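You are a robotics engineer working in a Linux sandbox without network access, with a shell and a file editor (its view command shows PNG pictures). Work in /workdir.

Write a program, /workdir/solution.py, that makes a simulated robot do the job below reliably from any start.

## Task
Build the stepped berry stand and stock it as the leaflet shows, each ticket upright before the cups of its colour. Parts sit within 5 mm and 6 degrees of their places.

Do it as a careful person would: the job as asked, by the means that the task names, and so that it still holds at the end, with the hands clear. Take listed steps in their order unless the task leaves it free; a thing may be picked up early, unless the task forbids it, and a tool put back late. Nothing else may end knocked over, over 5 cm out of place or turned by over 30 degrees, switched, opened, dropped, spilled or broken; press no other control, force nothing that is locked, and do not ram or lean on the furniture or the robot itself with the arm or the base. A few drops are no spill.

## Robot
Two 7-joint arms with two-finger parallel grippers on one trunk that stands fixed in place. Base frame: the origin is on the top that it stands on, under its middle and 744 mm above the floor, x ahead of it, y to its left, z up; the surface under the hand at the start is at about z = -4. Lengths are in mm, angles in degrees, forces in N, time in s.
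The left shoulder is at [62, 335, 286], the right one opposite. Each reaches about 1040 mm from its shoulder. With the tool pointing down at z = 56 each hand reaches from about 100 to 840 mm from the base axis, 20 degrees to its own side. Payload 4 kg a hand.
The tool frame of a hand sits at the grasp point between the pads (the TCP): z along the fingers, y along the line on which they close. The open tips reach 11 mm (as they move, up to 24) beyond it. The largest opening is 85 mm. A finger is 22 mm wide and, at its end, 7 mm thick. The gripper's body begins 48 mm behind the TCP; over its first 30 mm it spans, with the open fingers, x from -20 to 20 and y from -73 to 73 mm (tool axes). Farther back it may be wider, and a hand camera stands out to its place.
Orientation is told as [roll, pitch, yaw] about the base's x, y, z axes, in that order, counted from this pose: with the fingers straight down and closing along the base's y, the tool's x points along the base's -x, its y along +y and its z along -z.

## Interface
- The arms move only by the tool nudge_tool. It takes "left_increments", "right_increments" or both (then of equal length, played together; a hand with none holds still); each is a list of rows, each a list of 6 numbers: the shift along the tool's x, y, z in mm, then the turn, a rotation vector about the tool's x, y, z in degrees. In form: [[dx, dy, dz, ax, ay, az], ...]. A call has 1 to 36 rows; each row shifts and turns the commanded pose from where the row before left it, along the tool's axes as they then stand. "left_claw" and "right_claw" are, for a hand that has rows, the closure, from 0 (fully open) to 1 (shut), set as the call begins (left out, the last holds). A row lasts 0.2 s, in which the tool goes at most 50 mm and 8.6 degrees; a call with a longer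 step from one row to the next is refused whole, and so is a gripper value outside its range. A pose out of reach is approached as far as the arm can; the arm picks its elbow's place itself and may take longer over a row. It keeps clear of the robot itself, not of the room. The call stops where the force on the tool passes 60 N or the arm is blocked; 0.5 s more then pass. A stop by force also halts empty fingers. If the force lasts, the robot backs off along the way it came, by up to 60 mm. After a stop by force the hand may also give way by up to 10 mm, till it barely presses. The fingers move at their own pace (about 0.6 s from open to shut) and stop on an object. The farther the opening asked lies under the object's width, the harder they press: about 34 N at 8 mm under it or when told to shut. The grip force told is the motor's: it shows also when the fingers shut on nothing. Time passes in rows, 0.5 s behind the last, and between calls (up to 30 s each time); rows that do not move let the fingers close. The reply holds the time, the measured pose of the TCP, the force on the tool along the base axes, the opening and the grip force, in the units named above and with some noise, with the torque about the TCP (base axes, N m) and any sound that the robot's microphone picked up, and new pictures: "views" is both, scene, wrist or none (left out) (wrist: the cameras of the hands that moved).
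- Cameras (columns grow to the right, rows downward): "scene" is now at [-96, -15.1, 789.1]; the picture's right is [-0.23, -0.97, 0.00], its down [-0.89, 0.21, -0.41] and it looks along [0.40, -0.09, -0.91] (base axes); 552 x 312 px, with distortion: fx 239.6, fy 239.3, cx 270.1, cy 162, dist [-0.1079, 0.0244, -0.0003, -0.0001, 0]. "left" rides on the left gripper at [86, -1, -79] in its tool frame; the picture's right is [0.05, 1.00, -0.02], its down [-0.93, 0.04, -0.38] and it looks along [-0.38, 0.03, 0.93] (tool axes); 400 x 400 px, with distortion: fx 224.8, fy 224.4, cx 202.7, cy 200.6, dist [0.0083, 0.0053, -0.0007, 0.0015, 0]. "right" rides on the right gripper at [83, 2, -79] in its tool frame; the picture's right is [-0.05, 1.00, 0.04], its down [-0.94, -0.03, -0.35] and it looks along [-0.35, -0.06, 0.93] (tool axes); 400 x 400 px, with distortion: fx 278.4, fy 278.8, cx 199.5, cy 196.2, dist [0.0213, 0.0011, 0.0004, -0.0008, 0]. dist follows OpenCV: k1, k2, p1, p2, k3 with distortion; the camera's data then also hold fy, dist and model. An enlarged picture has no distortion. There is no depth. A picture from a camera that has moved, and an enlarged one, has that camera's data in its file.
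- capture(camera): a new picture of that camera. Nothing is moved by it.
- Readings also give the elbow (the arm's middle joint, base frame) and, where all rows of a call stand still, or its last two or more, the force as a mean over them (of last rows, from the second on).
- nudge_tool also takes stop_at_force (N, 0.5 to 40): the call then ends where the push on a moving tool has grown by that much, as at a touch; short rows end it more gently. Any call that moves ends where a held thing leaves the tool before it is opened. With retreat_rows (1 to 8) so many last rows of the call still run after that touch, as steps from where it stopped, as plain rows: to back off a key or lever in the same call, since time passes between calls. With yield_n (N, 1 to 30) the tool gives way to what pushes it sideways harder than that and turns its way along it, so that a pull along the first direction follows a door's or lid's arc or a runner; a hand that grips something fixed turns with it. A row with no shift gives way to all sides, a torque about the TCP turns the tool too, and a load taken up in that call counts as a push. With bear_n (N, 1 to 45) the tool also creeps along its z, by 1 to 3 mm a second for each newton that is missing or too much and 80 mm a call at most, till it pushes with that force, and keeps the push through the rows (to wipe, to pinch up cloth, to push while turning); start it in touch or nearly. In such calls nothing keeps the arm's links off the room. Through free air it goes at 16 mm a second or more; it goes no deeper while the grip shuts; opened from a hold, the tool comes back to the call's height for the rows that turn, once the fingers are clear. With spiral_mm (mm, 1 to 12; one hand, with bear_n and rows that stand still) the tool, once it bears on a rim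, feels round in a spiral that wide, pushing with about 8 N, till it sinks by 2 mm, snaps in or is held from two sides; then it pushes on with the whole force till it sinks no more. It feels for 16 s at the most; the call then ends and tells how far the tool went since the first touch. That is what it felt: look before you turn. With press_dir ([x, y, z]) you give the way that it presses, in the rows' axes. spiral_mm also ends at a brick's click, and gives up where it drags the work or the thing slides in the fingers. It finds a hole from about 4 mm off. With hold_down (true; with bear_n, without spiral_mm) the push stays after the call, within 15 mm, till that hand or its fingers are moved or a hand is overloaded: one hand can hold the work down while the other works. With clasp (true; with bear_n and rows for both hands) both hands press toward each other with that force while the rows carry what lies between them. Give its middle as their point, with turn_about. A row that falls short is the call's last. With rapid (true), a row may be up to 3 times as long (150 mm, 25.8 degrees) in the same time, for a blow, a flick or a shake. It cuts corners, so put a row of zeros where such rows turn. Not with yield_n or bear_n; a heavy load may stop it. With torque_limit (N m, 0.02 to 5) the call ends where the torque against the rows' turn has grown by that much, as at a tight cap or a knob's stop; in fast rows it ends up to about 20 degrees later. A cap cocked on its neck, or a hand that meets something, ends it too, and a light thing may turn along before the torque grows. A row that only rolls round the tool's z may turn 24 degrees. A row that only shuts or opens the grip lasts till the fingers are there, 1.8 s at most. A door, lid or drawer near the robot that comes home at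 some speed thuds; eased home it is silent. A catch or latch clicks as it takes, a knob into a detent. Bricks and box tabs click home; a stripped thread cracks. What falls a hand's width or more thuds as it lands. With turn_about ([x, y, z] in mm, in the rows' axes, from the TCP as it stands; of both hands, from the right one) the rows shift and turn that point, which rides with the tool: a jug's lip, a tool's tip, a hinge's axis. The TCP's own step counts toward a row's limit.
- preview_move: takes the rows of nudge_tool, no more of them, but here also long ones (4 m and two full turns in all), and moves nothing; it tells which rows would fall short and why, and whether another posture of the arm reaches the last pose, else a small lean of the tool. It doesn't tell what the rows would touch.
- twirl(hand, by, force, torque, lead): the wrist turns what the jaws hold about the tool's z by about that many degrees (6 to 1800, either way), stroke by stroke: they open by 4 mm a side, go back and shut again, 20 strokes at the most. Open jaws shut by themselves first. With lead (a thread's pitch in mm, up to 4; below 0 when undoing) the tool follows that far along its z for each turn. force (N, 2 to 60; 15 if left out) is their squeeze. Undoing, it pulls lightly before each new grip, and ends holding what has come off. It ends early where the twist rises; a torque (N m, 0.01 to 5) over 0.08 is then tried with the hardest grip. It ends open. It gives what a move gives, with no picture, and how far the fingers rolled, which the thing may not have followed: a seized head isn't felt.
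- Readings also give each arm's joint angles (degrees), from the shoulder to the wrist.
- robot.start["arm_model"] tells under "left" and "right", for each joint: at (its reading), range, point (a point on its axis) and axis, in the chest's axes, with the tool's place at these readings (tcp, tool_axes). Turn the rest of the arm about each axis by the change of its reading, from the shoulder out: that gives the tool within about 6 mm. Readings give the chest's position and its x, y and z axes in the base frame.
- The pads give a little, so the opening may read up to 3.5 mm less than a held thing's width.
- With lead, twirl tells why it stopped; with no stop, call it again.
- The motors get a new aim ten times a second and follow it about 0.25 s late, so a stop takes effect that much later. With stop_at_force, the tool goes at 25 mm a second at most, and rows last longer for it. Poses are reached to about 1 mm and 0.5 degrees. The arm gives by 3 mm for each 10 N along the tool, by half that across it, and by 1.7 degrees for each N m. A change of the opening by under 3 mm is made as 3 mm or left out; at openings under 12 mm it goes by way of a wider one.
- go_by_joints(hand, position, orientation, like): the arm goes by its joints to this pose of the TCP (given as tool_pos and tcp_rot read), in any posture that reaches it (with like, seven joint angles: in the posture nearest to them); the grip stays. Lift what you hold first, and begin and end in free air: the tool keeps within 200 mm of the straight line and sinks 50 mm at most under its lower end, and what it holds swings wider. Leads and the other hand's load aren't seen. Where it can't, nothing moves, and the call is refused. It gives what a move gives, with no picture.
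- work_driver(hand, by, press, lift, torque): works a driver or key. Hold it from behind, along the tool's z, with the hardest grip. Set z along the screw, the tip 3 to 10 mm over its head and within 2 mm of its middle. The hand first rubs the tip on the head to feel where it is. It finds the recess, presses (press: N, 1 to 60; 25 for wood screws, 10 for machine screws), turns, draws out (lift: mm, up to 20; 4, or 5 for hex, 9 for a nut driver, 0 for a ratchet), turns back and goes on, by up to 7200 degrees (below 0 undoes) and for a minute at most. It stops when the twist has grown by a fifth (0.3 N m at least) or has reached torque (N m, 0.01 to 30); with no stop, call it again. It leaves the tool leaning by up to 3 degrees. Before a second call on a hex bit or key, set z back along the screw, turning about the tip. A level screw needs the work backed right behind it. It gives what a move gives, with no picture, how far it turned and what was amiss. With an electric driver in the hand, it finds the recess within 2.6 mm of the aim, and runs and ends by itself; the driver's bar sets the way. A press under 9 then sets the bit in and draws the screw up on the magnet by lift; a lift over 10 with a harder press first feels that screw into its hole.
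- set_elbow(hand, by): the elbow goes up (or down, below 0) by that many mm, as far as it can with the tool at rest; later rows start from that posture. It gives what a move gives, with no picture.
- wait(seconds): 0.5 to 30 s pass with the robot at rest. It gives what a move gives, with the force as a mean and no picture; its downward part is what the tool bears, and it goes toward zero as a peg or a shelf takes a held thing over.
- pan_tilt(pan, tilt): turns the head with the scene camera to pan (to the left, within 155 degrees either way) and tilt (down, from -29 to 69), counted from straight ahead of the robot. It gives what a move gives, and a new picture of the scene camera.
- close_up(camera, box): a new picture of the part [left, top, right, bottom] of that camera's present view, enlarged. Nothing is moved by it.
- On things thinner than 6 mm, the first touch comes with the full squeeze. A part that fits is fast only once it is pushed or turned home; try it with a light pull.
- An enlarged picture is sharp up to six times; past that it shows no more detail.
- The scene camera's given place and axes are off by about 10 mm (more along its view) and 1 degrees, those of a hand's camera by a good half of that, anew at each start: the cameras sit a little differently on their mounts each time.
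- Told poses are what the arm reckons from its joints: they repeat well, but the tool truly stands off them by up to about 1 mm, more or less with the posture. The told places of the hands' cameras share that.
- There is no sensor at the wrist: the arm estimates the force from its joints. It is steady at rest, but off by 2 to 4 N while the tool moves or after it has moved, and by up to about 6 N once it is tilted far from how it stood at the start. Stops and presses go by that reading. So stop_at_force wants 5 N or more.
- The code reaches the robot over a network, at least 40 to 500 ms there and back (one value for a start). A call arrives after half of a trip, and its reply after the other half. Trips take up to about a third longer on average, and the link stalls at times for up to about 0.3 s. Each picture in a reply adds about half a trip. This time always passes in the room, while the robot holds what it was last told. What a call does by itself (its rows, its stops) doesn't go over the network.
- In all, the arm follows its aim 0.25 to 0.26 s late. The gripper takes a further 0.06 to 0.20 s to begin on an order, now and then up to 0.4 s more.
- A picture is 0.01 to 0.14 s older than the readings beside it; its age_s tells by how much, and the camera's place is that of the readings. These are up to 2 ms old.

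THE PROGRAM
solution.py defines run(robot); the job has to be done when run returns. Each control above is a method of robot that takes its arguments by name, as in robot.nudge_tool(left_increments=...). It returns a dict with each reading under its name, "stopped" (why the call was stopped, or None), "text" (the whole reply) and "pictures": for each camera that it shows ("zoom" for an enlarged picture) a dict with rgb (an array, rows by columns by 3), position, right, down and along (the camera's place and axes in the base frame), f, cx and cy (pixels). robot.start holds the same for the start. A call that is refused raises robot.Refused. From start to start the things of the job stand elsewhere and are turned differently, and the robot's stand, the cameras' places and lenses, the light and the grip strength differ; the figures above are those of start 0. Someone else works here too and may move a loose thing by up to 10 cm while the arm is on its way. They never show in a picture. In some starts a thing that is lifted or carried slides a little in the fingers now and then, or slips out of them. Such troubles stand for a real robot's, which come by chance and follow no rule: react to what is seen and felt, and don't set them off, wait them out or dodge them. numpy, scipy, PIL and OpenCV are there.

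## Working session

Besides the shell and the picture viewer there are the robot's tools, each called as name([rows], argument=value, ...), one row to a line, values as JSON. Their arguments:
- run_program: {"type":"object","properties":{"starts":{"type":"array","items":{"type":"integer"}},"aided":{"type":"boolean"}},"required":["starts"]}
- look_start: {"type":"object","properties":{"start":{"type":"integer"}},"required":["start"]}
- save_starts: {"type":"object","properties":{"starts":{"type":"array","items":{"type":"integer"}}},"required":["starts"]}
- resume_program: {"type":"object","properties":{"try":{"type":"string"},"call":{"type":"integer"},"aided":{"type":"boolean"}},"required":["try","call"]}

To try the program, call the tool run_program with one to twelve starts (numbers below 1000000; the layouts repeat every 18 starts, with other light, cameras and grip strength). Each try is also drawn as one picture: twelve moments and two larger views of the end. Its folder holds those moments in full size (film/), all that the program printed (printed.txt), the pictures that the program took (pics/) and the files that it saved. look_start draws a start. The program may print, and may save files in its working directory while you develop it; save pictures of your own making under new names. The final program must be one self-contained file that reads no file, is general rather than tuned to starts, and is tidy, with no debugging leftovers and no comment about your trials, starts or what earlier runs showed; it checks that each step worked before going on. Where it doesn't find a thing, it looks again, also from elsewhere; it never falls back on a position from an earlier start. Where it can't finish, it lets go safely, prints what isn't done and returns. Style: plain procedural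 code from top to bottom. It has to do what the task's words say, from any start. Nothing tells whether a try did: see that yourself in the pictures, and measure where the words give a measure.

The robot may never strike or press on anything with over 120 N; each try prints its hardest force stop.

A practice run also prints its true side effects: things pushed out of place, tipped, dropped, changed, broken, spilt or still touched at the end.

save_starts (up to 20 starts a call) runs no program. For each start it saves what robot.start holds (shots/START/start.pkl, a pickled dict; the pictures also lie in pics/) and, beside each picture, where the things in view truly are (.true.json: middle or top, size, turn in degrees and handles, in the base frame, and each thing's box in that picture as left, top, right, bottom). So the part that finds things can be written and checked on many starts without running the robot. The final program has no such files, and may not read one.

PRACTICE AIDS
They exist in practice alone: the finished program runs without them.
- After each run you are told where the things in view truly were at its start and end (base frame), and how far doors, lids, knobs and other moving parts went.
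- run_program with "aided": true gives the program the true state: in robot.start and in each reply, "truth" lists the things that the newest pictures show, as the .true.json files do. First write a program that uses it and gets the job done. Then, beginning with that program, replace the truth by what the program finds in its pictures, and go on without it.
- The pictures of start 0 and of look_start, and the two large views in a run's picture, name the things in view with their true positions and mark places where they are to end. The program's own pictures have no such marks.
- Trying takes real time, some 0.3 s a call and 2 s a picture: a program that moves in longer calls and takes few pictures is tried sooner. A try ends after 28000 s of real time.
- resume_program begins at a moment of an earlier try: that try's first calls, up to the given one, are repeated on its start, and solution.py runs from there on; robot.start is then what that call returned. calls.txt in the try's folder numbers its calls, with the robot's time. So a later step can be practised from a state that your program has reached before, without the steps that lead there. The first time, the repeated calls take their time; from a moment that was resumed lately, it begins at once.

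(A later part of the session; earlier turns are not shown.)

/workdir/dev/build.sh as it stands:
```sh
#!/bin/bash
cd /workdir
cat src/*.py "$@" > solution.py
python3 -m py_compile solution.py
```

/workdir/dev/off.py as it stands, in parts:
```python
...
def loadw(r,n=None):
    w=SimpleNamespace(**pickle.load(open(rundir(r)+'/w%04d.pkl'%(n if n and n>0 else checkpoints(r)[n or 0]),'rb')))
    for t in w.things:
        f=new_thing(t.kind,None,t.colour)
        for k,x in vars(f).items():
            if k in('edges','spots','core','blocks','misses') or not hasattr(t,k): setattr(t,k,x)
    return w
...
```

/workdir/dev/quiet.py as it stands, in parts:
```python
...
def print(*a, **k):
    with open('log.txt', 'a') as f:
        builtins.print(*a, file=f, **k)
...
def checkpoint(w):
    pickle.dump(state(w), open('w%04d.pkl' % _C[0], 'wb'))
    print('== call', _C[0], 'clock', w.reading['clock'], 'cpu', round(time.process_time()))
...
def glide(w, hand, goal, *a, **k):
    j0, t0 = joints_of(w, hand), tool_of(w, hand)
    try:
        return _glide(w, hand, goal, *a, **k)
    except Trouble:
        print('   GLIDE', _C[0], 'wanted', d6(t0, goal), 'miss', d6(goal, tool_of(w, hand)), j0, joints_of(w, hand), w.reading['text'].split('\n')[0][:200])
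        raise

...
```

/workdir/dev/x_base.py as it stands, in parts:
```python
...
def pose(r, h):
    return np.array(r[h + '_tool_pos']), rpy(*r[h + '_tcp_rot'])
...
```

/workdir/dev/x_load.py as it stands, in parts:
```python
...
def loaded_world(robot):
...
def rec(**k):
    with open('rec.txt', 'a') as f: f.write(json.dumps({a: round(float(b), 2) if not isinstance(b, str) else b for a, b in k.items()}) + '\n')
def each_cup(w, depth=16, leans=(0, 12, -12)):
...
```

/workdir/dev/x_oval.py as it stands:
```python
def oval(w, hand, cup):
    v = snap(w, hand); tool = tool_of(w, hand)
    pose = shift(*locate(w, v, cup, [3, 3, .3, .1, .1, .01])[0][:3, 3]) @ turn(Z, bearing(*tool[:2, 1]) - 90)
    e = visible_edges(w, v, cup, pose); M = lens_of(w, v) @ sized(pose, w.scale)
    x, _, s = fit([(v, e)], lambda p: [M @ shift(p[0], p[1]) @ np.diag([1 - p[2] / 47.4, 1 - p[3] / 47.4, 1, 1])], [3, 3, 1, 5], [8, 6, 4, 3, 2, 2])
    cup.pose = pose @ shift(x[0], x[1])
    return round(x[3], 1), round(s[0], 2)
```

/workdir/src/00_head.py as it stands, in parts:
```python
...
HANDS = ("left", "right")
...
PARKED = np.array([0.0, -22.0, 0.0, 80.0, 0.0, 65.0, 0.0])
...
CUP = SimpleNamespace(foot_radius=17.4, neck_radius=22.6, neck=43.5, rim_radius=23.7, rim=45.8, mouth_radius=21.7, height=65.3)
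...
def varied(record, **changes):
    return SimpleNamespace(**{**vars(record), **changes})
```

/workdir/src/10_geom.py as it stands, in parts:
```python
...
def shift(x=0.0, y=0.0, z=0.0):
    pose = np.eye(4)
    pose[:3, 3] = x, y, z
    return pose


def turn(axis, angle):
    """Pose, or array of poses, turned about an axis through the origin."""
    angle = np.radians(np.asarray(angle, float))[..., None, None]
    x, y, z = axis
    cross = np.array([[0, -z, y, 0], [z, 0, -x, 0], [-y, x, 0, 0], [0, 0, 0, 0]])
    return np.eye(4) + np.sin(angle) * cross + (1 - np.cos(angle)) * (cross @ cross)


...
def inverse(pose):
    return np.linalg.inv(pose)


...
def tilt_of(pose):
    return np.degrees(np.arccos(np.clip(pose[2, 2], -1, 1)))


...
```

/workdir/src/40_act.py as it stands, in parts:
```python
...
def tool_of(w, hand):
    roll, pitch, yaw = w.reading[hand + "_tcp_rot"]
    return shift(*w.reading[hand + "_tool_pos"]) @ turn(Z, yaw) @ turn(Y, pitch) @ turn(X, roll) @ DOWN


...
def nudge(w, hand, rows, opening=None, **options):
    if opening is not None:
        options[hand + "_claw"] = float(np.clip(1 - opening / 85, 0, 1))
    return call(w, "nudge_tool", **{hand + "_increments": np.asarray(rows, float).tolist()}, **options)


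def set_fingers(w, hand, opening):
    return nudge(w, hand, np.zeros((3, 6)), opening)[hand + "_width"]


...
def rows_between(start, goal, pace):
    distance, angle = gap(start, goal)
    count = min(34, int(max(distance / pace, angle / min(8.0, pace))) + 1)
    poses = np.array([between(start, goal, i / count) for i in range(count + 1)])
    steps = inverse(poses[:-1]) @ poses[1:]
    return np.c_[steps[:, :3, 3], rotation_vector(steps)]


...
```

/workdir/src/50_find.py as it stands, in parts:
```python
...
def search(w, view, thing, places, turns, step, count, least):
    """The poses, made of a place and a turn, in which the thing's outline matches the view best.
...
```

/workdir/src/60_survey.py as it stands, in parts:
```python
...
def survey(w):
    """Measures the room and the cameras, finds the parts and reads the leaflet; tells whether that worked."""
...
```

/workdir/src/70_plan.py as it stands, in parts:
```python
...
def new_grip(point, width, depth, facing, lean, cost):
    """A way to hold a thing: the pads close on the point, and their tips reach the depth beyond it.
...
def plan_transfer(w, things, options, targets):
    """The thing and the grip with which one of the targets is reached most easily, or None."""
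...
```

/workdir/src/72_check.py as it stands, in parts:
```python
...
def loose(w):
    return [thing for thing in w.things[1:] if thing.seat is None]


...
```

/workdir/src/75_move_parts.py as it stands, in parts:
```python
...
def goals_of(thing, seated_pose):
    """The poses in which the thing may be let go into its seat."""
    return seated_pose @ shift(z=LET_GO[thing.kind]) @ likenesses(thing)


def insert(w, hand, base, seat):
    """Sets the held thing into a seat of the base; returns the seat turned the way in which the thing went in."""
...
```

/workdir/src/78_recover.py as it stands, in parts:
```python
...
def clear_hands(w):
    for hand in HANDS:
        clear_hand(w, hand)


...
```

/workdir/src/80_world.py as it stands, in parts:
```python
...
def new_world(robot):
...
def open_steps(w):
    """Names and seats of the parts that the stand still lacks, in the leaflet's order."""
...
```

```bash
cd /workdir; cat > dev/wl2.py <<'E'
import sys, glob, re
for f in sorted(glob.glob('/workdir/runs/%s*/log.txt' % sys.argv[1])):
    print('\n##', f); last = None; out = ''
    for l in open(f):
        m = re.match(r'cup (\d)', l)
        if m:
            if m[1] != last: out += '\n' + m[1] + ': '
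            else: out += '|| '
            last = m[1]; continue
        m = re.search(r'cup (left|right) cost \S+ lean (\d+)', l)
        if m: out += m[1][0] + m[2] + ' '; n = 0; continue
        m = re.search(r'(?:slid (\S+))?\s+wedge (\S+) (\S+) (\S+) (\S+)', l)
        if m: out += '%s/%s%s ' % (m[2], m[4], '@%d' % float(m[1]) if m[1] and float(m[1]) > 2.5 else ''); n = 0; continue
        if 'match' in l:
            v = l.replace('[', ' ').replace(']', ' ').split()
            if len(v) > 10 and (n == 0 or abs(float(v[5])) > 2): out += ('SLID' if abs(float(v[5])) > 2 else '') + '>' + v[10] + ' '
            n += 1
        elif l.startswith('T') and 'fingers did' not in l: out += l.strip() + ' '
    print('\n'.join(x[:int(sys.argv[2])] for x in out.split('\n')))
E
python3 dev/wl2.py 052 230
```

```text
## /workdir/runs/052_start1/log.txt

0: r0 3.5/2.0@22 r12 3.5/1.4@18 r12 3.5/2.2 >1.7 || r0 3.9/1.6@20 r0 3.9/2.3@17 r12 3.9/0.4@22 r0 3.9/1.6@21 r0 3.9/1.8@20 || r12 3.9/1.1@15 r0 3.9/0.9@21 r12 3.9/1.7@15 r12 3.9/1.7@14 r24 3.9/2.2@21 
1: r0 3.9/0.4@22 r0 3.9/0.2@23 l24 3.5/2.2@17 r0 3.9/1.6@20 r0 3.9/1.7@21 || l24 3.5/2.3@20 l24 3.5/2.4@15 r12 3.9/1.1@17 l24 3.5/1.7@19 r0 3.9/0.3@21 || r0 3.9/2.2@20 r24 3.9/1.2@20 r0 3.9/0.2@21 r12 3.9/1.7@17 l24 3.5/0.8@20 
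2: r0 r0 3.9/1.8@21 r12 3.9/0.7@23 r0 3.9/2.1@10 r0 3.9/1.6@17 || r0 3.9/1.0@22 r0 3.9/2.2@19 r12 3.9/3.0@12 r24 3.9/2.2@13 r0 3.9/2.3@18 || r12 3.9/2.1@17 r12 3.9/0.9@15 r0 3.9/1.2@15 r12 3.9/1.5@19 r12 3.9/0.5@20 
3: r0 3.9/2.6@19 l12 3.5/2.0@17 r12 3.9/1.4@18 r0 3.9/2.0@19 l12 3.5/2.6@14 || l12 3.5/2.2@14 l12 3.5/1.7@19 r12 3.9/0.5@19 l12 3.5/1.7@20 r24 3.9/2.3@13 || r12 3.9/1.0@21 l12 3.5/2.3@13 r12 3.9/1.0@15 r0 3.9/2.1@18 r12 3.9/1.8@15
4: l12 3.5/1.9@21 l24 3.5/2.8@19 r24 3.9/1.1@23 l24 3.5/2.2@15 r24 3.9/0.5@24 || r24 3.9/0.3@24 l12 3.5/2.5@12 l24 3.5/2.5@14 l24 3.5/3.4@6 >2.4 || l12 3.8/1.5@19 l24 3.8/2.6@15 l12 3.8/1.9@15 r24 3.9/0.2@21 l12 3.8/2.6@19 
5: r12 3.9/1.1@18 r24 3.9/1.5@23 r12 3.9/1.2@22 r24 3.9/1.6@17 r0 3.9/0.6@23 || r0 3.9/1.5@23 r12 3.9/1.4@15 r12 3.9/0.8@22 r12 3.9/0.1@23 r12 3.9/0.8@21 || r12 3.9/0.0@18 r0 3.9/0.4@16 r12 3.9/1.1@20 r24 3.9/0.6@22 r0 3.9/1.6@19 
6: r12 3.9/1.4@22 r12 3.9/0.6@22 r12 3.9/1.4@21 r24 3.9/2.1@23 r12 3.9/0.5@17 || r24 3.9/0.5@23 r12 3.9/0.6@22 r24 3.9/2.9@14 r12 3.9/2.1@17 r24 3.9/1.9@22 || r12 3.9/0.8@21 r12 3.9/0.7@17 r0 3.9/0.6@21 r24 3.9/0.3@23 r12 3.9/0.3@
7: l24 3.8/1.4@23 l24 3.8/3.2@17 l24 3.8/3.2@16 l24 3.8/2.9@17 l24 3.8/0.1@23 || l24 3.8/1.1@22 l24 3.8/1.5@21 || 
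8: l0 3.8/1.5@20 l0 3.8/2.6@17 l0 3.8/1.3@15 l12 3.8/1.8@13 r24 3.9/0.6@23 || l12 3.8/2.3@18 l12 3.8/2.5@17 l12 3.8/1.3@19 r12 3.9/0.5@21 l24 3.8/1.8@16 || r24 3.9/1.6@20 r12 3.9/1.2@16 r12 3.9/0.5@21 l0 3.8/2.3@3 >0.9 

## /workdir/runs/052_start104/log.txt

0: l0 3.5/2.7 >2.3 || l0 3.4/1.7@11 r24 3.5/2.8 >2.6 || r24 3.5/2.2 >1.9 
1: r12 3.6/2.9 >3.3 || r12 3.3/3.1 >3.0 || r12 3.2/3.8@15 r0 3.2/1.1 >0.8 
2: r0 3.6/4.7@14 l0 3.4/2.4 >2.0 || l0 3.5/3.5@14 l12 3.5/1.7 >0.7 || l0 3.8/3.7@14 l12 3.8/2.9@12 r12 3.6/2.6 >2.0 
3: r0 3.8/2.3 >1.9 || r0 4.2/3.4@22 l0 3.8/0.1 4.5/1.8@13 r12 4.2/2.4@21 l0 3.8/3.6 SLID>2.3 4.5/3.4 >2.7 || l0 4.5/0.2 >0.2 l12 4.5/0.8 >0.8 r12 4.2/2.7 >2.6 
4: l0 4.5/3.6@22 r12 4.2/3.4@22 l0 4.5/3.1@21 l0 4.5/2.6@21 l12 4.5/4.0@14 || r12 4.2/2.1@20 r12 4.2/1.2@21 l12 4.5/2.8@21 r12 4.2/1.6@22 l12 4.5/3.7@2 >3.0 || l0 4.2/4.0@14 l0 4.2/3.0@19 l12 4.2/4.1 >3.5 
5: l0 4.1/3.6@16 r0 4.2/3.1@22 r0 4.2/2.6@22 l0 4.1/2.2@22 r12 4.2/2.5@23 || l0 4.1/2.0@21 l12 4.1/2.5@21 r0 4.2/3.7@21 l12 4.1/2.0@21 r12 4.2/4.0@2 >3.3 || r0 3.9/3.5 >2.7 
6: l0 4.1/3.1@22 l12 4.1/3.4@21 l12 4.1/2.4@21 r24 3.9/2.3 >2.0 || r24 4.1/3.0@22 r24 4.1/2.4 >2.5 || r24 4.2/4.4@15 l12 4.1/1.2@17 r12 4.2/1.1@21 l0 4.1/1.3 >0.7 
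7: l12 4.5/4.0@2 >3.8 || l12 4.1/3.1@15 l12 4.1/3.7@4 >3.5 || l12 3.8/11.0 SLID>1.7 4.5/4.3@14 l12 3.8/2.1@2 >1.9 
8: l24 4.1/3.0@3 >2.6 || l24 4.1/0.9 >1.1 4.7/3.3@3 >2.3 || l24 4.7/2.9@4 >2.0 

## /workdir/runs/052_start79/log.txt

0: l0 3.5/0.7 SLID>0.3 4.2/1.8 >1.2 r12 3.5/1.5 >0.8 4.2/1.5@22 l12 4.2/1.5 >1.4 || l0 4.5/3.2@13 l12 4.5/2.0 >2.2 || l0 4.7/2.4 >2.7 
1: l24 4.7/3.4 >2.3 || r12 3.5/1.0 >1.3 4.2/1.5 >1.3 l24 4.7/3.4 >2.0 || l24 4.7/4.8@3 >3.7 
2: r0 4.2/1.3 SLID>1.2 4.7/2.6 >1.3 || r0 4.7/3.7@17 r0 4.7/2.9 >2.4 || r0 4.7/1.2@24 r0 4.7/0.7@23 r0 4.7/3.0@20 l24 4.4/2.9@3 >2.0 
3: l0 4.6/4.3@14 l12 4.6/2.7 >2.7 || l0 4.5/4.9@3 >3.8 || l0 4.2/1.8 SLID>1.0 4.7/2.4@9 >2.0 
4: r0 4.7/0.5@24 r0 4.7/0.7@23 l24 4.7/1.2@24 r12 4.7/3.2 >2.4 || r0 4.7/1.3@23 r12 4.7/3.0 >2.5 || r0 4.7/4.0@15 r0 4.7/1.3@21 r12 4.7/4.3@13 r0 4.7/4.5 >3.3 
5: r0 4.4/2.3 >1.9 || r0 4.7/4.3 >3.6 || r0 4.3/2.7@13 r12 4.3/1.1 >1.7 
6: l0 4.7/2.0@23 r24 4.5/0.8@23 l12 4.7/2.9@21 l12 4.7/1.2@23 r24 4.5/1.7 >1.4 || r24 4.7/2.8 >3.2 || r24 4.5/0.5@23 r24 4.5/1.4 >1.6 
7: || || 
8: l12 4.7/4.9 >4.3 || l12 4.3/2.4 >1.4 || l12 4.7/3.7@14 l12 4.7/1.0@23 l12 4.7/1.3@22 l24 4.7/2.2 >1.7 

## /workdir/runs/052_start82/log.txt

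0: r0 3.5/0.4@22 r12 3.5/1.7 >0.9 4.2/1.3@19 r0 3.5/2.3@12 r12 3.5/0.8@23 r24 3.5/2.4 >1.8 || r0 3.7/2.7 >2.3 || r0 4.0/0.4@23 r0 4.0/1.5@17 r0 4.0/0.7 >0.7 
1: r12 4.4/1.0@23 l12 3.5/1.3 >0.8 || l12 3.9/1.4 >1.7 4.6/3.6 >2.1 || l12 4.7/4.7@14 l12 4.7/0.1 r12 4.4/2.3 >1.3 
2: l12 4.7/3.2@15 l12 4.7/3.4@16 l12 4.7/3.6@18 l12 4.7/1.7@19 l12 4.7/2.7@15 || l12 4.7/3.0@17 l12 4.7/2.2@22 r24 4.7/1.9@24 l24 4.7/3.0@15 r24 4.7/0.3@25 || l12 4.7/3.3@13 l12 4.7/2.1@21 r24 4.7/0.9@25 l12 4.7/1.5@18 l24 4.7/3.7
3: r0 4.7/1.5@22 r0 4.7/0.8@24 r0 4.7/1.9@21 r12 4.7/1.1@22 r12 4.7/3.7@17 || r12 4.7/2.2@22 r12 4.7/2.3@20 r0 4.7/1.2@20 r0 4.7/1.7@20 r12 4.7/1.1@18 || r12 4.7/4.2@2 >3.2 
4: r0 4.4/2.0@19 l0 4.7/3.3@14 r0 4.4/1.7 >1.1 || r0 4.7/4.1@2 >2.9 || r0 4.6/3.4@17 r12 4.6/0.9@23 l12 4.7/2.5@20 l0 4.7/3.1@20 r12 4.6/2.9@13 
5: l24 4.7/2.9@17 l12 4.7/3.4 >2.3 || l24 4.7/4.7@13 l12 4.7/2.6 >1.0 || l12 4.7/2.4@23 l12 4.7/3.6@2 >2.8 
6: r0 4.6/1.4@21 r0 4.6/2.9@13 l24 4.5/2.8@3 >1.9 || l24 4.5/3.6@14 r0 4.6/2.9 >2.7 || r0 4.5/4.2 >2.2 
7: r0 l12 4.5/4.0 >2.1 || l12 4.5/3.5@18 l12 4.5/2.6 >2.0 || l12 4.4/1.4 >0.9 4.7/2.5@3 >2.1 
8: r12 4.6/4.0@14 r12 4.6/0.9@24 r12 4.6/0.4@24 r12 4.6/0.8@24 l24 4.6/4.9@17 || l24 4.6/2.2@3 >2.1 || l24 4.7/4.1@15 r12 4.6/0.7@19 r12 4.6/2.7@19 r12 4.6/0.6@22 l24 4.7/2.3@24 
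```

```bash
cd /workdir && cat dev/off.py | cut -c1-200; grep -n -B22 -A6 "wedge 4.7 .* 0.1 False" runs/052_start82/log.txt | cut -c1-150 | head -40; grep -n -B18 -A3 "wedge 3.8 .* 0.1 False" runs/052_start104/log.txt | cut -c1-150
```

```text
import sys,pickle;sys.path.insert(0,'/workdir')
import solution as S
from solution import *
np.set_printoptions(precision=2,suppress=True,linewidth=200)
def world(st):
    return SimpleNamespace(reading=st,arms={h:read_arm(st,h) for h in HANDS},correction={c:np.zeros(7) for c in HANDS+('scene',)},scale=1.0,things=[])
def mkview(w,p):
    P=shift(*p['position']);P[:3,:3]=Rotation.from_matrix(np.array([p['right'],p['down'],p['along']]).T).as_matrix()
    w.reading=p['read']
    return SimpleNamespace(camera=p['cam'],pose=P,focal=p['f'],middle=np.array([p['cx'],p['cy']]),image=p['rgb'].astype(np.float32),robot=np.vstack([arm_blocks(w,h) for h in HANDS]+[mast_blocks()]))
def draw(w,v,things,k=2):
    im=cv2.resize(np.clip(v.image,0,255).astype(np.uint8),None,fx=k,fy=k,interpolation=cv2.INTER_CUBIC)
    for t in things:
        e=visible_edges(w,v,t,t.pose)
        for u in project(lens_of(w,v)@sized(t.pose,w.scale),e[:,:3]):
            cv2.circle(im,tuple(int(round(x)) for x in ((u+.5)*k-.5)*8),7,(0,255,255),-1,cv2.LINE_AA,3)
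    return im
def sheet(ims,cols,out='/workdir/pics/a.png'):
    h=max(i.shape[0] for i in ims);wd=max(i.shape[1] for i in ims)
    W=np.zeros((h*((len(ims)+cols-1)//cols),wd*cols,3),np.uint8)
    for i,im in enumerate(ims): W[i//cols*h:i//cols*h+im.shape[0],i%cols*wd:i%cols*wd+im.shape[1]]=im
    cv2.imwrite(out,W[...,::-1])
COL={'cran':'red','blue':'blue','goos':'green'}
def from_truth(t):
    k=t['name'].split()[-1]
    return new_thing(k,shift(*t['centre'][:2],t['foot_top_z'][0])@turn(Z,t['yaw']),COL.get(t['name'][:4]))
def flat(x): return twist([x[0],x[1],x[2],0,0,x[3]])
import glob,os,time
def rundir(r): return sorted(glob.glob(f'/workdir/runs/{r}*'))[-1]
def calls(r): return sorted(int(os.path.basename(f)[1:5]) for f in glob.glob(rundir(r)+'/v*.pkl'))
_shape={}
def loadv(r,n):
    v,d=pickle.load(open(rundir(r)+'/v%04d.pkl'%n,'rb'))
    v=SimpleNamespace(**v);v.image=cv2.imdecode(v.image,1).astype(np.float32);w=SimpleNamespace(**d)
    for t in w.things:
        if t.name not in _shape: _shape[t.name]=new_thing(t.kind,None,t.colour)
        for k in('edges','spots','core','blocks'): setattr(t,k,getattr(_shape[t.name],k))
    w.plinth=w.things[0];w.held={h:None if i is None else w.things[i] for h,i in w.held.items()}
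    for h in HANDS:
        if w.held[h]: w.held[h].pose=tool_of(w,h)@w.hold[h]
    return w,v
def show(r,ns,cols=4,k=1,marks=True):
    ims=[]
    for n in ns:
        w,v=loadv(r,n);im=draw(w,v,[t for t in w.things if t.pose is not None and marks],k).copy()
        cv2.putText(im,str(n),(2,14),0,.5,(255,255,0));ims.append(im)
    sheet(ims,cols)
import builtins; print = S.print = builtins.print
def checkpoints(r): return sorted(int(os.path.basename(f)[1:5]) for f in glob.glob(rundir(r)+'/w*.pkl'))
def loadw(r,n=None):
    w=SimpleNamespace(**pickle.load(open(rundir(r)+'/w%04d.pkl'%(n if n and n>0 else checkpoints(r)[n or 0]),'rb')))
    for t in w.things:
        f=new_thing(t.kind,None,t.colour)
        for k,x in vars(f).items():
            if k in('edges','spots','core','blocks','misses') or not hasattr(t,k): setattr(t,k,x)
    return w
def chainplan(w,t,goals):
    t0=time.time();out=[];G=grips(w,t)
    for i in range(4):
        d=plan_transfer(w,[t],G,goals);p=d or plan_relay(w,t,G,goals)
        if not p: out.append('FAIL');break
        out.append('%s w%d %d>%d %s'%(p.hand[0],p.grip.width,round(180-tilt_of(p.tool)),round(180-tilt_of(p.target@p.grip.pose)),'seat' if d else 'slot' if any(gap(p.target,s)[0]<1 for s in free_slots
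        if d: break
        t.pose=p.target
    return ' | '.join(out),round(time.time()-t0)
94-  loose [ 0.21  0.3   0.07 -0.  ] 0.78
95-  loose [-0.18 -0.35  0.02 -0.  ] 0.76
96-  slid 1.3  wedge 3.9 3.5 1.4 False
97-  match 0.97  held [ 0.1   0.   -0.49  0.    0.   -0.  ] 45.6 1.7
98-  loose [-0.17 -0.73  0.05 -0.  ] 0.75
99-  loose [0.11 0.01 0.02 0.  ] 0.75
100-  slid 1.7  wedge 4.6 4.3 3.6 False
101-  match 0.97  held [ 0.1   0.   -0.49  0.    0.   -0.  ] 44.8 2.1
102-  match 0.84  held [ 0.39 -0.    0.59 -0.    0.   -0.  ] 44.8 1.6
103-  match 0.8  held [ 0.1  -0.   -0.49 -0.    0.    0.  ] 44.8 2.1
104-cup 1 x
105-green cup left cost 4.1 lean 12 [ 370.35 -333.72   -0.78]
106-  loose [-0.41 -0.45  0.09  0.  ] 0.91
107-  loose [0.22 0.18 0.09 0.  ] 0.82
108-  loose [ 0.02 -0.5   0.02 -0.  ] 0.79
109-   [383] nudge_tool stopped: stopped in row 23 (left hand): the force on the tool changed by as much as was asked; the 
110-  slid 14.2  wedge 4.7 3.9 4.7 True
111-T fingers did 
112-green cup left cost 7.1 lean 12 [ 370.17 -334.49   -0.57]
113-  loose [ 0.43  1.37  0.07 -0.  ] 0.86
114-  loose [ 0.2   0.27  0.1  -0.  ] 0.86
115-  loose [ 0.15 -0.32  0.04 -0.  ] 0.78
116:  slid 2.2  wedge 4.7 5.0 0.1 False
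117-T fingers did 
118-green cup right cost 6.3 lean 12 [ 370.96 -333.18   -0.36]
119-  loose [-0.45  0.07  0.01  0.  ] 0.64
120-  loose [0.34 0.3  0.02 0.  ] 0.61
121-  loose [-0.29 -0.04  0.01  0.  ] 0.55
122-  slid 1.5  wedge 4.4 4.3 2.3 False
128-  loose [0.29 0.01 0.05 0.  ] 0.72
129-  loose [ 0.18  0.05  0.03 -0.  ] 0.7
130-  slid 2.2  wedge 3.8 2.7 2.3 False
131-  match 0.98  held [-0.  -0.  -0.5 -0.   0.  -0. ] 44.0 1.9
132-  match 0.95  held [ 0.   0.   0.5 -0.   0.  -0. ] 44.0 2.1
133-  match 0.95  held [ 0.05 -0.   -0.5   0.   -0.5   0.  ] 44.0 2.0
134-cup 3 x
135-red cup right cost 3.4 lean 0 [506.52 -22.79   0.31]
136-  loose [ 0.65 -0.04  0.05 -0.  ] 0.88
137-  loose [ 0.02 -0.01  0.06 -0.  ] 0.78
138-  loose [ 0.15  0.17  0.03 -0.  ] 0.76
139-   [465] nudge_tool stopped: stopped in row 12 (right hand): the force on the tool changed by as much as was asked; the
140-  slid 22.4  wedge 4.2 3.5 3.4 True
141-T fingers did 
142-red cup left cost 3.4 lean 0 [507.34 -22.67   0.45]
143-  loose [ 0.11 -1.08  0.06  0.  ] 0.85
144-  loose [ 0.01  0.09  0.07 -0.  ] 0.9
145-  loose [-0.04 -0.    0.03 -0.  ] 0.79
146:  slid 1.2  wedge 3.8 3.5 0.1 False
147-  loose [ 3.26 -2.28 -0.03  0.  ] 0.55
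148-  loose [-0.18  0.07 -0.03 -0.  ] 0.62
149-   [494] nudge_tool stopped: stopped in row 22 (left hand): the force on the tool changed by as much as was asked; the 
```

```bash
cd /workdir && grep -n "def tip_reach" -A40 src/20_shapes.py | cut -c1-190; cat src/25_clear.py
```

```text
190:def tip_reach(opening):
191-    """How far the finger tips stand out beyond the tool's middle."""
192-    return 24 - 57 * (1 - np.sqrt(1 - ((opening / 2 - 6) / 57) ** 2))
193-
194-
195-@cache
196-def hand_blocks(opening):
197-    """Five blocks for the body and the camera, then those of the fingers."""
198-    tip, half = tip_reach(opening), opening / 2
199-    blocks = [block([-20, -64 - opening / 10, -105], [20, 64 + opening / 10, -56], 8),
200-              block([-38, -40, -200], [38, 40, -96], 20),
201-              block([-54, -17, -121], [-30, 17, -82]),
202-              block([64, -17, -116], [103, 17, -78], 8),
203-              block([36, -48, -170], [81, 48, -136], 6)]
204-    for sign in (-1, 1):
205-        blocks += [block([-11, sign * half, tip - 38], [11, sign * (half + 7), tip]),
206-                   block([-11, sign * half, tip - 40], [11, sign * (half + 13.5), tip - 6])]
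207-        root, knuckle, back, heel, crank = [1, sign, 1] * np.array([
208-            [0, 13, -77], [0, half + 8, tip - 45], [0, half + 9, tip - 14], [0, half + 26, tip - 51],
209-            [0, 55 + opening / 11, -63 - opening / 4]])
210-        for a, b, width in ((root, knuckle, 19.5), (knuckle, heel, 14), (back, heel, 14), (heel, crank, 16)):
211-            link = block([-width, -length(b - a) / 2 - 6, -6], [width, length(b - a) / 2 + 6, 6], 4)
212-            blocks.append(moved(link, shift(*(a + b) / 2) @ turn(X, bearing(*(b - a)[1:])))[0])
213-    return np.array(blocks)
214-
215-
216-def arm_blocks(w, hand):
217-    arm = w.arms[hand]
218-    tool, places, _ = (value[0] for value in chain(arm, w.reading[hand + "_joint angles"]))
219-    bones = [arm.shoulder * [1, 1, 0], arm.shoulder, places[3], places[5], places[6]]
220-    limbs = [rod(a, b, radius) for a, b, radius in zip(bones, bones[1:], (50, 60, 52, 44))]
221-    return np.vstack([limbs, moved(hand_blocks(w.reading[hand + "_width"]), tool)])
222-
223-
224-@cache
225-def mast_blocks():
226-    return np.array([block([-50, -50, -60], [50, 50, 34], 20), block([-75, -28, 20], [72, 28, 88], 4),
227-                     rod([0, 0, 70], [-160, 0, 780], 22), rod([-160, 0, 790], [-110, 0, 790], 75)])
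228-
229-
# ---------------------------------------------------------------- clearance

def beads(blocks, size):
    """Balls (place, radius) that cover the surfaces of blocks."""
    found = []
    for b in blocks:
        half = b[12:15] + b[15]
        radius = min(half.min(), max(size, b[15]))
        inner = half - radius
        grid = np.stack(np.meshgrid(*[np.linspace(-h, h, int(np.ceil(2 * h / (1.3 * max(radius, size)))) + 1) for h in inner]),
                        -1).reshape(-1, 3)
        grid = grid[(np.abs(grid) >= inner - 1e-6).any(1)]
        found.append(np.c_[grid @ b[:9].reshape(3, 3) + b[9:12], np.full(len(grid), radius)])
    return np.vstack(found)


def clearance(points, radii, blocks):
    """Least distance of each row of balls from the blocks."""
    least = np.full(len(points), 200.0)
    if not len(points) or not len(blocks):
        return least
    middles = points.mean(1)
    spans = (length(points - middles[:, None]) + radii).max(1)
    rough = length(np.maximum(np.abs(within_blocks(middles, blocks)) - blocks[:, 12:15], 0)) - blocks[:, 15]
    for b, near in zip(blocks, rough.T - spans < 60):
        if near.any():
            over = np.abs((points[near] - b[9:12]) @ b[:9].reshape(3, 3).T) - b[12:15]
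            away = length(np.maximum(over, 0)) + np.minimum(over.max(-1), 0) - b[15] - radii
            least[near] = np.minimum(least[near], away.min(1))
    return least


def swollen(blocks, by):
    return blocks + np.r_[np.zeros(15), by]


def other_hand(hand):
    return HANDS[hand == "left"]


def part_blocks(w, skip):
    return np.vstack([np.empty((0, 16))] + [moved(t.blocks, t.pose, w.scale) for t in w.things
                                            if t.pose is not None and not any(t is other for other in skip)])


def surroundings(w, skip=()):
    return np.vstack([block([-400, -1500, -500], [1500, 1500, w.table]), *w.room.values(), part_blocks(w, skip)])


def own_column(w, hand):
    shoulder = w.arms[hand].shoulder
    return np.array([rod(shoulder * [1, 1, 0], shoulder, 54), rod(shoulder - 40 * Z, shoulder, 72)])


def hand_room(w, hand, tools, balls, skip=()):
    """Clearance of balls that ride on the tool, for each of its poses."""
    blocks = np.vstack([surroundings(w, skip), swollen(arm_blocks(w, other_hand(hand)), 30), own_column(w, hand),
                        swollen(mast_blocks(), 6)])
    return clearance(apply(tools, balls[:, :3]), balls[:, 3], blocks)


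def limb_room(w, hand, joints, skip=()):
    """Clearance of upper arm, forearm and wrist for each posture."""
    _, places, _ = chain(w.arms[hand], joints)
    points = np.concatenate([np.linspace(places[:, a], places[:, b], count, axis=1)[:, first:]
                             for a, b, count, first in ((1, 3, 10, 3), (3, 5, 8, 1), (5, 6, 5, 1))], 1)
    blocks = np.vstack([surroundings(w, skip), swollen(arm_blocks(w, other_hand(hand)), 20), swollen(mast_blocks(), 20)])
    return np.minimum(clearance(points, np.repeat([58, 52, 42], [7, 7, 4]), blocks),
                      clearance(points[:, 12:], 44, own_column(w, hand)))
```

```bash
cd /workdir && dev/build.sh dev/quiet.py && cat > /tmp/k.py <<'E'
import sys; sys.path.insert(0,'/workdir/dev')
from off import *
for r in ['043_start79','043_start82','043_start78','043_start73','050_start104']:
    w=loadw(r,0); s=w.scale
    for h in HANDS: w.reading[h+'_joint angles']=PARKED
    steps=open_steps(w)
    for name,seat in steps[:5]:
        t=next(t for t in loose(w) if t.name==name); t.seat=seat; t.pose=w.plinth.pose@seat
    cs=steps[5:14]; out=[]
    for k in (0,3,6,1,4,7,2,5,8):
        name,seat=cs[k]; ts=[t for t in loose(w) if t.name==name]; res=[]
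        for depth in (38,34):
            G=[varied(new_grip(s*(CUP.rim-1)*Z, 2*s*CUP.rim_radius, depth, np.eye(4), l, 0),hand=h,opening=47.4*s+9,release=47.4*s+3) for l in (0,8,-8,16,-16,24,-24,36,-36) for h in HANDS]
            p=plan_transfer(w,ts,G,goals_of(ts[0],w.plinth.pose@seat))
            res.append('%d/%.0f'%(round(180-tilt_of(p.tool)),p.cost) if p else '-')
        t=p.thing if p else ts[0]; t.seat=seat; t.pose=w.plinth.pose@seat
        out.append(' '.join(res))
    print(r,round(s,3),' | '.join(out))
E
python3 /tmp/k.py
```

```text
043_start79 1.08 0/5 0/2 | 0/5 0/2 | 0/6 0/3 | 0/5 0/2 | 0/5 0/2 | 24/7 16/4 | 0/5 0/2 | 0/5 0/2 | 36/11 36/10
043_start82 1.036 36/10 0/3 | 36/10 8/4 | 36/11 0/3 | 36/9 0/3 | 36/10 8/5 | 36/9 8/4 | 36/10 0/3 | 36/10 8/4 | 36/9 8/4
043_start78 0.982 - 8/6 | - 0/4 | - 0/5 | - 8/6 | - 0/4 | - 0/5 | - 0/7 | - 8/6 | - 16/6
043_start73 0.949 - 36/10 | - 36/11 | - 36/10 | - 36/9 | - 36/10 | - 36/10 | - 0/9 | - 0/5 | - 36/13
050_start104 0.986 - 0/4 | - 0/4 | - 0/4 | - 24/7 | - 0/4 | - 0/5 | - 16/6 | - 24/7 | - 8/6
```

```bash
cd /workdir && cp dev/x3.py dev/x_shuffle.py && cat > dev/x3.py <<'E'
def any_world(robot):
    w = loaded_world(robot)
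    if w is None:
        w = new_world(robot); survey(w); checkpoint(w)
    return w
def run(robot):
    w = any_world(robot); W = 47.4 * w.scale; P = builtins.print; n = b = 0
    for i, hand, cup, rel in each_cup(w):
        try:
            o0 = oval(w, hand, cup)[0]
            for k in range(14):
                goal = shift(*cup.pose[:3, 3]) @ turn(Z, (0, 14, -14)[k % 3]) @ rel
                nudge(w, hand, rows_between(tool_of(w, hand), shift(z=32) @ goal, 8))
                nudge(w, hand, rows_between(tool_of(w, hand), shift(z=26) @ goal, 3), W - 4.6)
                f0 = w.reading[hand + '_wrist_force'][2]; T = []
                for z in (23, 21, 19, 17, 15, 13, 11, 8, 4):
                    step = inverse(tool_of(w, hand))[:3, :3] @ [0, 0, z - (T[-1][0] if T else 26)]
                    r = nudge(w, hand, [np.r_[step / 2, 0, 0, 0]] * 2)
                    T.append([z, round(tool_of(w, hand)[2, 3] - goal[2, 3], 1), round(r[hand + '_wrist_force'][2] - f0, 1), round(W - r[hand + '_width'], 1), r[hand + '_grip_force'], bool(r['stopped'])])
                    if abs(T[-1][2]) > 11: break
                set_fingers(w, hand, W + 12); glide(w, hand, shift(z=32) @ goal, 10)
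                o = oval(w, hand, cup)[0] - o0 if T[-1][4] < 0.9 or k % 3 == 2 or len(T) < 9 else None
                with open('rec.txt', 'a') as f: f.write(json.dumps([i, k, o, T]) + '\n')
                n += 1
                if o is not None and o > 2.5: b += 1; break
        except Trouble as e:
            print('T', e)
    clear_hands(w)
    P(n, b)
E
dev/build.sh dev/quiet.py dev/x_load.py dev/x_oval.py dev/x3.py
```

```text
(no output)
```

run_program(starts=[78,82,104,74], aided=true)

```text
start 78: the program ran to its end; ended at 926 s after 775 calls; force stops 0; side effects: bs cranberry0 broken; bs cranberry1 broken; bs blueberry1 broken; bs gooseberry1 broken; bs gooseberry2 broken; picture: runs/053_start78/film.png
truly, at the start (base frame, mm): grooved plinth middle [263.0, 53.0, 14.0], turned -94.0 degrees; stepped side middle [441.0, 205.0, 59.0], turned 88.0 degrees; stepped side middle [490.0, 204.0, 59.0], turned 88.0 degrees; cup tread middle [171.0, 457.0, 3.0], turned 90.0 degrees; cup tread middle [294.0, 359.0, 3.0], turned -89.0 degrees; cup tread middle [391.0, 361.0, 3.0], turned -99.0 degrees; cranberry cup middle [194.0, -277.0, 29.0], turned -80.0 degrees; cranberry cup middle [338.0, -446.0, 29.0], turned 23.0 degrees; cranberry cup middle [559.0, -266.0, 29.0], turned 162.0 degrees; cranberry ticket middle [406.0, -256.0, 20.0], turned -93.0 degrees; blueberry cup middle [226.0, -165.0, 29.0], turned -106.0 degrees; blueberry cup middle [-10.0, -194.0, 29.0], turned 32.0 degrees; blueberry cup middle [430.0, -64.0, 29.0], turned -80.0 degrees; blueberry ticket middle [410.0, -184.0, 21.0], turned -93.0 degrees; gooseberry cup middle [342.0, -383.0, 29.0], turned 162.0 degrees; gooseberry cup middle [101.0, -166.0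, 29.0], turned 80.0 degrees
truly, at the end (base frame, mm): grooved plinth middle [263.0, 53.0, 14.0], turned -94.0 degrees; stepped side middle [441.0, 205.0, 59.0], turned 88.0 degrees; stepped side middle [490.0, 204.0, 59.0], turned 88.0 degrees; cup tread middle [171.0, 457.0, 3.0], turned 90.0 degrees; cup tread middle [294.0, 359.0, 3.0], turned -89.0 degrees; cup tread middle [391.0, 361.0, 3.0], turned -99.0 degrees; cranberry cup middle [194.0, -277.0, 29.0], turned -80.0 degrees; cranberry cup middle [340.0, -447.0, 29.0], turned 23.0 degrees; cranberry cup middle [559.0, -264.0, 29.0], turned 163.0 degrees; cranberry ticket middle [406.0, -256.0, 20.0], turned -93.0 degrees; blueberry cup middle [227.0, -167.0, 29.0], turned -108.0 degrees; blueberry cup middle [-10.0, -198.0, 29.0], turned 35.0 degrees; blueberry cup middle [431.0, -65.0, 29.0], turned -76.0 degrees; blueberry ticket middle [410.0, -184.0, 21.0], turned -93.0 degrees; gooseberry cup middle [341.0, -385.0, 29.0], turned 163.0 degrees; gooseberry cup middle [101.0, -166.0, 29.0], turned 81.0 degrees
50 5

start 82: the program ran to its end; ended at 1802 s after 1462 calls; force stops 0; side effects: none; picture: runs/053_start82/film.png
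truly, at the start (base frame, mm): grooved plinth middle [374.0, -105.0, 16.0], turned -78.0 degrees; stepped side middle [456.0, 248.0, 64.0], turned 101.0 degrees; stepped side middle [507.0, 258.0, 64.0], turned 101.0 degrees; cup tread middle [115.0, 92.0, 5.0], turned 121.0 degrees; cup tread middle [234.0, 224.0, 5.0], turned -82.0 degrees; cup tread middle [367.0, 239.0, 5.0], turned -68.0 degrees; cranberry cup middle [451.0, -568.0, 33.0], turned -15.0 degrees; cranberry cup middle [518.0, -462.0, 33.0], turned 169.0 degrees; cranberry cup middle [606.0, -226.0, 33.0], turned 162.0 degrees; cranberry ticket middle [589.0, -383.0, 23.0], turned -79.0 degrees; blueberry cup middle [195.0, -328.0, 33.0], turned 38.0 degrees; blueberry cup middle [171.0, -253.0, 33.0], turned 73.0 degrees; blueberry cup middle [350.0, -455.0, 33.0], turned -50.0 degrees; blueberry ticket middle [574.0, -308.0, 23.0], turned 101.0 degrees; gooseberry cup middle [370.0, -334.0, 33.0], turned 168.0 degrees; gooseberry cup middle [481.0, -286.0, 33.0], turned 135.0 degrees
truly, at the end (base frame, mm): grooved plinth middle [374.0, -105.0, 16.0], turned -78.0 degrees; stepped side middle [456.0, 248.0, 64.0], turned 101.0 degrees; stepped side middle [507.0, 258.0, 64.0], turned 101.0 degrees; cup tread middle [115.0, 92.0, 5.0], turned 121.0 degrees; cup tread middle [234.0, 224.0, 5.0], turned -82.0 degrees; cup tread middle [367.0, 239.0, 5.0], turned -68.0 degrees; cranberry cup middle [451.0, -571.0, 32.0], turned -16.0 degrees; cranberry cup middle [522.0, -464.0, 32.0], turned 175.0 degrees; cranberry cup middle [607.0, -228.0, 33.0], turned 164.0 degrees; cranberry ticket middle [589.0, -383.0, 23.0], turned -79.0 degrees; blueberry cup middle [195.0, -332.0, 33.0], turned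 37.0 degrees; blueberry cup middle [172.0, -256.0, 33.0], turned 78.0 degrees; blueberry cup middle [351.0, -454.0, 33.0], turned -47.0 degrees; blueberry ticket middle [574.0, -308.0, 23.0], turned 101.0 degrees; gooseberry cup middle [368.0, -331.0, 33.0], turned 166.0 degrees; gooseberry cup middle [480.0, -289.0, 33.0], turned 138.0 degrees
101 0

start 104: the program ran to its end; ended at 1805 s after 1676 calls; force stops 0; side effects: bs blueberry1 broken; picture: runs/053_start104/film.png
truly, at the start (base frame, mm): grooved plinth middle [227.0, 125.0, 17.0], turned -5.0 degrees; stepped side middle [559.0, 425.0, 62.0], turned 76.0 degrees; stepped side middle [607.0, 413.0, 62.0], turned 76.0 degrees; cup tread middle [141.0, 432.0, 6.0], turned 2.0 degrees; cup tread middle [340.0, 444.0, 6.0], turned -98.0 degrees; cup tread middle [435.0, 375.0, 6.0], turned -105.0 degrees; cranberry cup middle [506.0, -23.0, 32.0], turned -2.0 degrees; cranberry cup middle [319.0, -313.0, 32.0], turned 157.0 degrees; cranberry cup middle [175.0, -92.0, 32.0], turned 164.0 degrees; cranberry ticket middle [427.0, -235.0, 23.0], turned -96.0 degrees; blueberry cup middle [410.0, 116.0, 32.0], turned 100.0 degrees; blueberry cup middle [184.0, -386.0, 32.0], turned -71.0 degrees; blueberry cup middle [416.0, -51.0, 32.0], turned 146.0 degrees; blueberry ticket middle [435.0, -163.0, 23.0], turned 84.0 degrees; gooseberry cup middle [261.0, -132.0, 32.0], turned 6.0 degrees; gooseberry cup middle [399.0, -423.0, 32.0], turned -131.0 degrees
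truly, at the end (base frame, mm): grooved plinth middle [227.0, 125.0, 17.0], turned -5.0 degrees; stepped side middle [559.0, 425.0, 62.0], turned 76.0 degrees; stepped side middle [607.0, 413.0, 62.0], turned 76.0 degrees; cup tread middle [141.0, 432.0, 6.0], turned 2.0 degrees; cup tread middle [340.0, 444.0, 6.0], turned -98.0 degrees; cup tread middle [435.0, 375.0, 6.0], turned -105.0 degrees; cranberry cup middle [513.0, -23.0, 32.0], turned 4.0 degrees; cranberry cup middle [308.0, -313.0, 32.0], turned 153.0 degrees; cranberry cup middle [174.0, -100.0, 32.0], turned 162.0 degrees; cranberry ticket middle [427.0, -235.0, 23.0], turned -96.0 degrees; blueberry cup middle [412.0, 115.0, 32.0], turned 103.0 degrees; blueberry cup middle [181.0, -392.0, 32.0], turned -74.0 degrees; blueberry cup middle [421.0, -52.0, 32.0], turned 143.0 degrees; blueberry ticket middle [435.0, -163.0, 23.0], turned 84.0 degrees; gooseberry cup middle [252.0, -138.0, 32.0], turned 12.0 degrees; gooseberry cup middle [394.0, -424.0, 32.0], turned -123.0 degrees
120 1

start 74: the program ran to its end; ended at 1403 s after 1203 calls; force stops 0; side effects: none; picture: runs/053_start74/film.png
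truly, at the start (base frame, mm): grooved plinth middle [351.0, -73.0, 7.0], turned -94.0 degrees; stepped side middle [538.0, 266.0, 54.0], turned 76.0 degrees; stepped side middle [587.0, 254.0, 54.0], turned 76.0 degrees; cup tread middle [192.0, 274.0, -3.0], turned -89.0 degrees; cup tread middle [292.0, 244.0, -3.0], turned -88.0 degrees; cup tread middle [423.0, 271.0, -3.0], turned -94.0 degrees; cranberry cup middle [343.0, -589.0, 23.0], turned 58.0 degrees; cranberry cup middle [517.0, -126.0, 23.0], turned 57.0 degrees; cranberry cup middle [566.0, -366.0, 23.0], turned 5.0 degrees; cranberry ticket middle [453.0, -357.0, 14.0], turned -98.0 degrees; blueberry cup middle [266.0, -439.0, 23.0], turned -133.0 degrees; blueberry cup middle [531.0, -480.0, 23.0], turned -178.0 degrees; blueberry ticket middle [442.0, -431.0, 14.0], turned 82.0 degrees; gooseberry cup middle [265.0, -323.0, 23.0], turned 143.0 degrees; gooseberry cup middle [357.0, -315.0, 23.0], turned 99.0 degrees; gooseberry cup middle [115.0, -242.0, 23.0], turned -97.0 degrees
truly, at the end (base frame, mm): grooved plinth middle [351.0, -73.0, 7.0], turned -94.0 degrees; stepped side middle [538.0, 266.0, 54.0], turned 76.0 degrees; stepped side middle [587.0, 254.0, 54.0], turned 76.0 degrees; cup tread middle [192.0, 274.0, -3.0], turned -89.0 degrees; cup tread middle [292.0, 244.0, -3.0], turned -88.0 degrees; cup tread middle [423.0, 271.0, -3.0], turned -94.0 degrees; cranberry cup middle [343.0, -590.0, 23.0], turned 55.0 degrees; cranberry cup middle [515.0, -123.0, 23.0], turned 59.0 degrees; cranberry cup middle [565.0, -366.0, 23.0], turned -1.0 degrees; cranberry ticket middle [453.0, -357.0, 14.0], turned -98.0 degrees; blueberry cup middle [265.0, -438.0, 23.0], turned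 -134.0 degrees; blueberry cup middle [532.0, -482.0, 23.0], turned -175.0 degrees; blueberry ticket middle [442.0, -431.0, 14.0], turned 82.0 degrees; gooseberry cup middle [265.0, -324.0, 23.0], turned 142.0 degrees; gooseberry cup middle [353.0, -316.0, 23.0], turned 101.0 degrees; gooseberry cup middle [115.0, -242.0, 23.0], turned -97.0 degrees
85 0
```

```bash
cd /workdir && cat > /tmp/r.py <<'E'
import json,glob,numpy as np
def line(r): return '%d.%d o=%s '%(r[0],r[1],r[2] if r[2] is None else round(r[2],1))+' '.join('%.0f:%.0f/%.1f/%.1f%s'%(t[1],t[2],t[3],t[4],'!'*t[5]) for t in r[3])
for f in sorted(glob.glob('runs/053*/rec.txt')):
    R=[json.loads(l) for l in open(f)]
    full=[r for r in R if len(r[3])==9]
    print(f,len(R),'passed',len(full),'F end',np.percentile([r[3][-1][4] for r in full],[5,25,50,75,95]).round(1),'Fz end',np.percentile([r[3][-1][2] for r in full],[5,50,95]).round(1))
    for j,r in enumerate(R):
        if r[2] is not None and r[2]>2.5: print('  prev',line(R[j-1])); print('  BRK ',line(r))
    for r in [r for r in R if len(r[3])<9][:40:15]: print('  stk ',line(r))
E
python3 /tmp/r.py
```

```text
runs/053_start104/rec.txt 120 passed 119 F end [0.7 2.  3.  4.  5.8] Fz end [0.6 3.3 6.7]
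  prev 8.6 o=None 25:1/4.6/1.4 24:3/4.3/1.8 23:4/4.3/2.5 20:3/4.3/3.6 19:3/3.8/4.9 17:4/3.8/4.8 16:5/3.8/5.5 14:5/3.8/5.1 9:5/3.8/5.4
  BRK  8.7 o=3.0 24:2/3.8/0.8 23:4/3.8/1.5 22:5/3.5/2.7 21:6/3.5/3.9 11:1/3.8/0.1 12:0/4.3/0.1 11:0/4.3/0.1 7:0/4.3/0.1 2:0/4.3/0.1
  stk  3.6 o=1.9 23:2/3.8/0.6 22:2/3.8/0.6 19:1/3.8/1.1 17:1/3.8/1.1 16:2/3.8/1.3 15:4/3.5/2.2 14:14/3.8/1.8
runs/053_start74/rec.txt 85 passed 71 F end [6.2 7.  8.3 8.9 9.4] Fz end [4.4 6.  7.4]
  stk  2.0 o=0.1 25:4/4.7/2.7 24:5/4.1/2.5 23:8/3.8/4.3 20:6/3.8/6.1 18:6/3.5/7.3 17:6/3.5/6.7 16:7/3.5/7.4 15:11/3.5/7.4
runs/053_start78/rec.txt 50 passed 50 F end [0.  5.  5.8 6.6 7. ] Fz end [-0.9  4.2  7. ]
  prev 0.3 o=None 24:2/4.2/3.2 22:2/4.2/3.7 20:3/4.2/4.2 18:3/4.2/3.8 16:4/3.8/4.7 16:6/3.8/4.4 12:3/3.4/5.2 9:3/3.4/4.4 4:3/3.8/4.5
  BRK  0.4 o=4.0 25:2/3.8/2.2 23:1/7.5/34.4 20:-1/4.2/0.0 17:-1/3.8/0.3 15:-1/3.8/0.0 13:-1/3.8/0.6 11:-1/3.8/0.1 8:-0/3.8/0.5 4:-0/4.2/0.0
  prev 0.4 o=4.0 25:2/3.8/2.2 23:1/7.5/34.4 20:-1/4.2/0.0 17:-1/3.8/0.3 15:-1/3.8/0.0 13:-1/3.8/0.6 11:-1/3.8/0.1 8:-0/3.8/0.5 4:-0/4.2/0.0
  BRK  1.0 o=5.2 25:2/3.8/1.1 24:4/3.4/1.9 22:4/9.0/25.8 17:-0/3.0/0.0! 15:0/3.0/0.0 13:1/3.0/0.0 12:-0/3.0/0.1 9:-0/3.0/0.0 4:-0/3.0/0.0
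  prev 2.0 o=None 25:2/3.8/0.5 23:2/3.4/3.3 22:2/3.4/5.2 20:3/3.4/5.4 19:4/3.0/5.2 17:5/3.0/6.0 15:5/3.0/6.7 11:2/2.7/6.3 7:2/3.0/5.6
  BRK  3.0 o=4.7 25:3/3.8/1.5 24:5/3.4/2.6 16:-1/-2.6/2.6 17:-1/4.6/0.1 15:-0/4.6/0.0 13:-0/4.6/0.1 11:-0/4.6/0.0 8:-1/4.6/0.0 3:-1/4.6/0.1
  prev 7.2 o=-0.1 25:3/4.6/1.8 24:4/4.2/2.8 22:4/4.2/4.4 19:4/3.8/4.7 17:5/3.8/4.6 16:6/3.8/5.2 16:9/3.8/5.6 15:3/3.4/6.1 6:5/3.4/5.3
  BRK  7.3 o=4.9 25:3/3.8/1.3 24:4/3.4/2.4 19:-0/3.0/4.1 16:-1/4.2/0.0! 14:-1/4.2/0.1 12:-1/4.2/0.2 10:-1/4.2/0.1 8:-1/4.2/0.1 4:-2/4.2/0.0
  prev 8.5 o=-0.4 25:2/4.6/1.8 22:1/4.2/4.2 21:2/3.8/4.4 20:2/3.8/5.0 18:3/3.8/6.1 16:3/3.8/5.5 16:5/3.4/5.9 11:2/3.4/6.1 6:1/3.4/6.6
  BRK  8.6 o=6.3 25:3/3.8/2.2 24:4/3.4/2.3 18:-2/3.0/6.0 16:-2/4.2/0.0! 14:-2/4.2/0.1 12:-2/4.2/0.0 10:-2/4.2/0.2 7:-2/4.2/0.1 3:-2/4.2/0.1
runs/053_start82/rec.txt 101 passed 97 F end [0.9 1.7 2.3 3.3 4.5] Fz end [0.3 2.7 5.5]
  stk  0.1 o=-0.1 24:4/4.3/0.8 22:3/4.3/1.1 20:3/4.3/1.0 18:4/4.3/2.1 16:4/3.9/2.1 15:6/3.9/2.2 14:6/3.9/3.1 14:14/3.9/4.4
```

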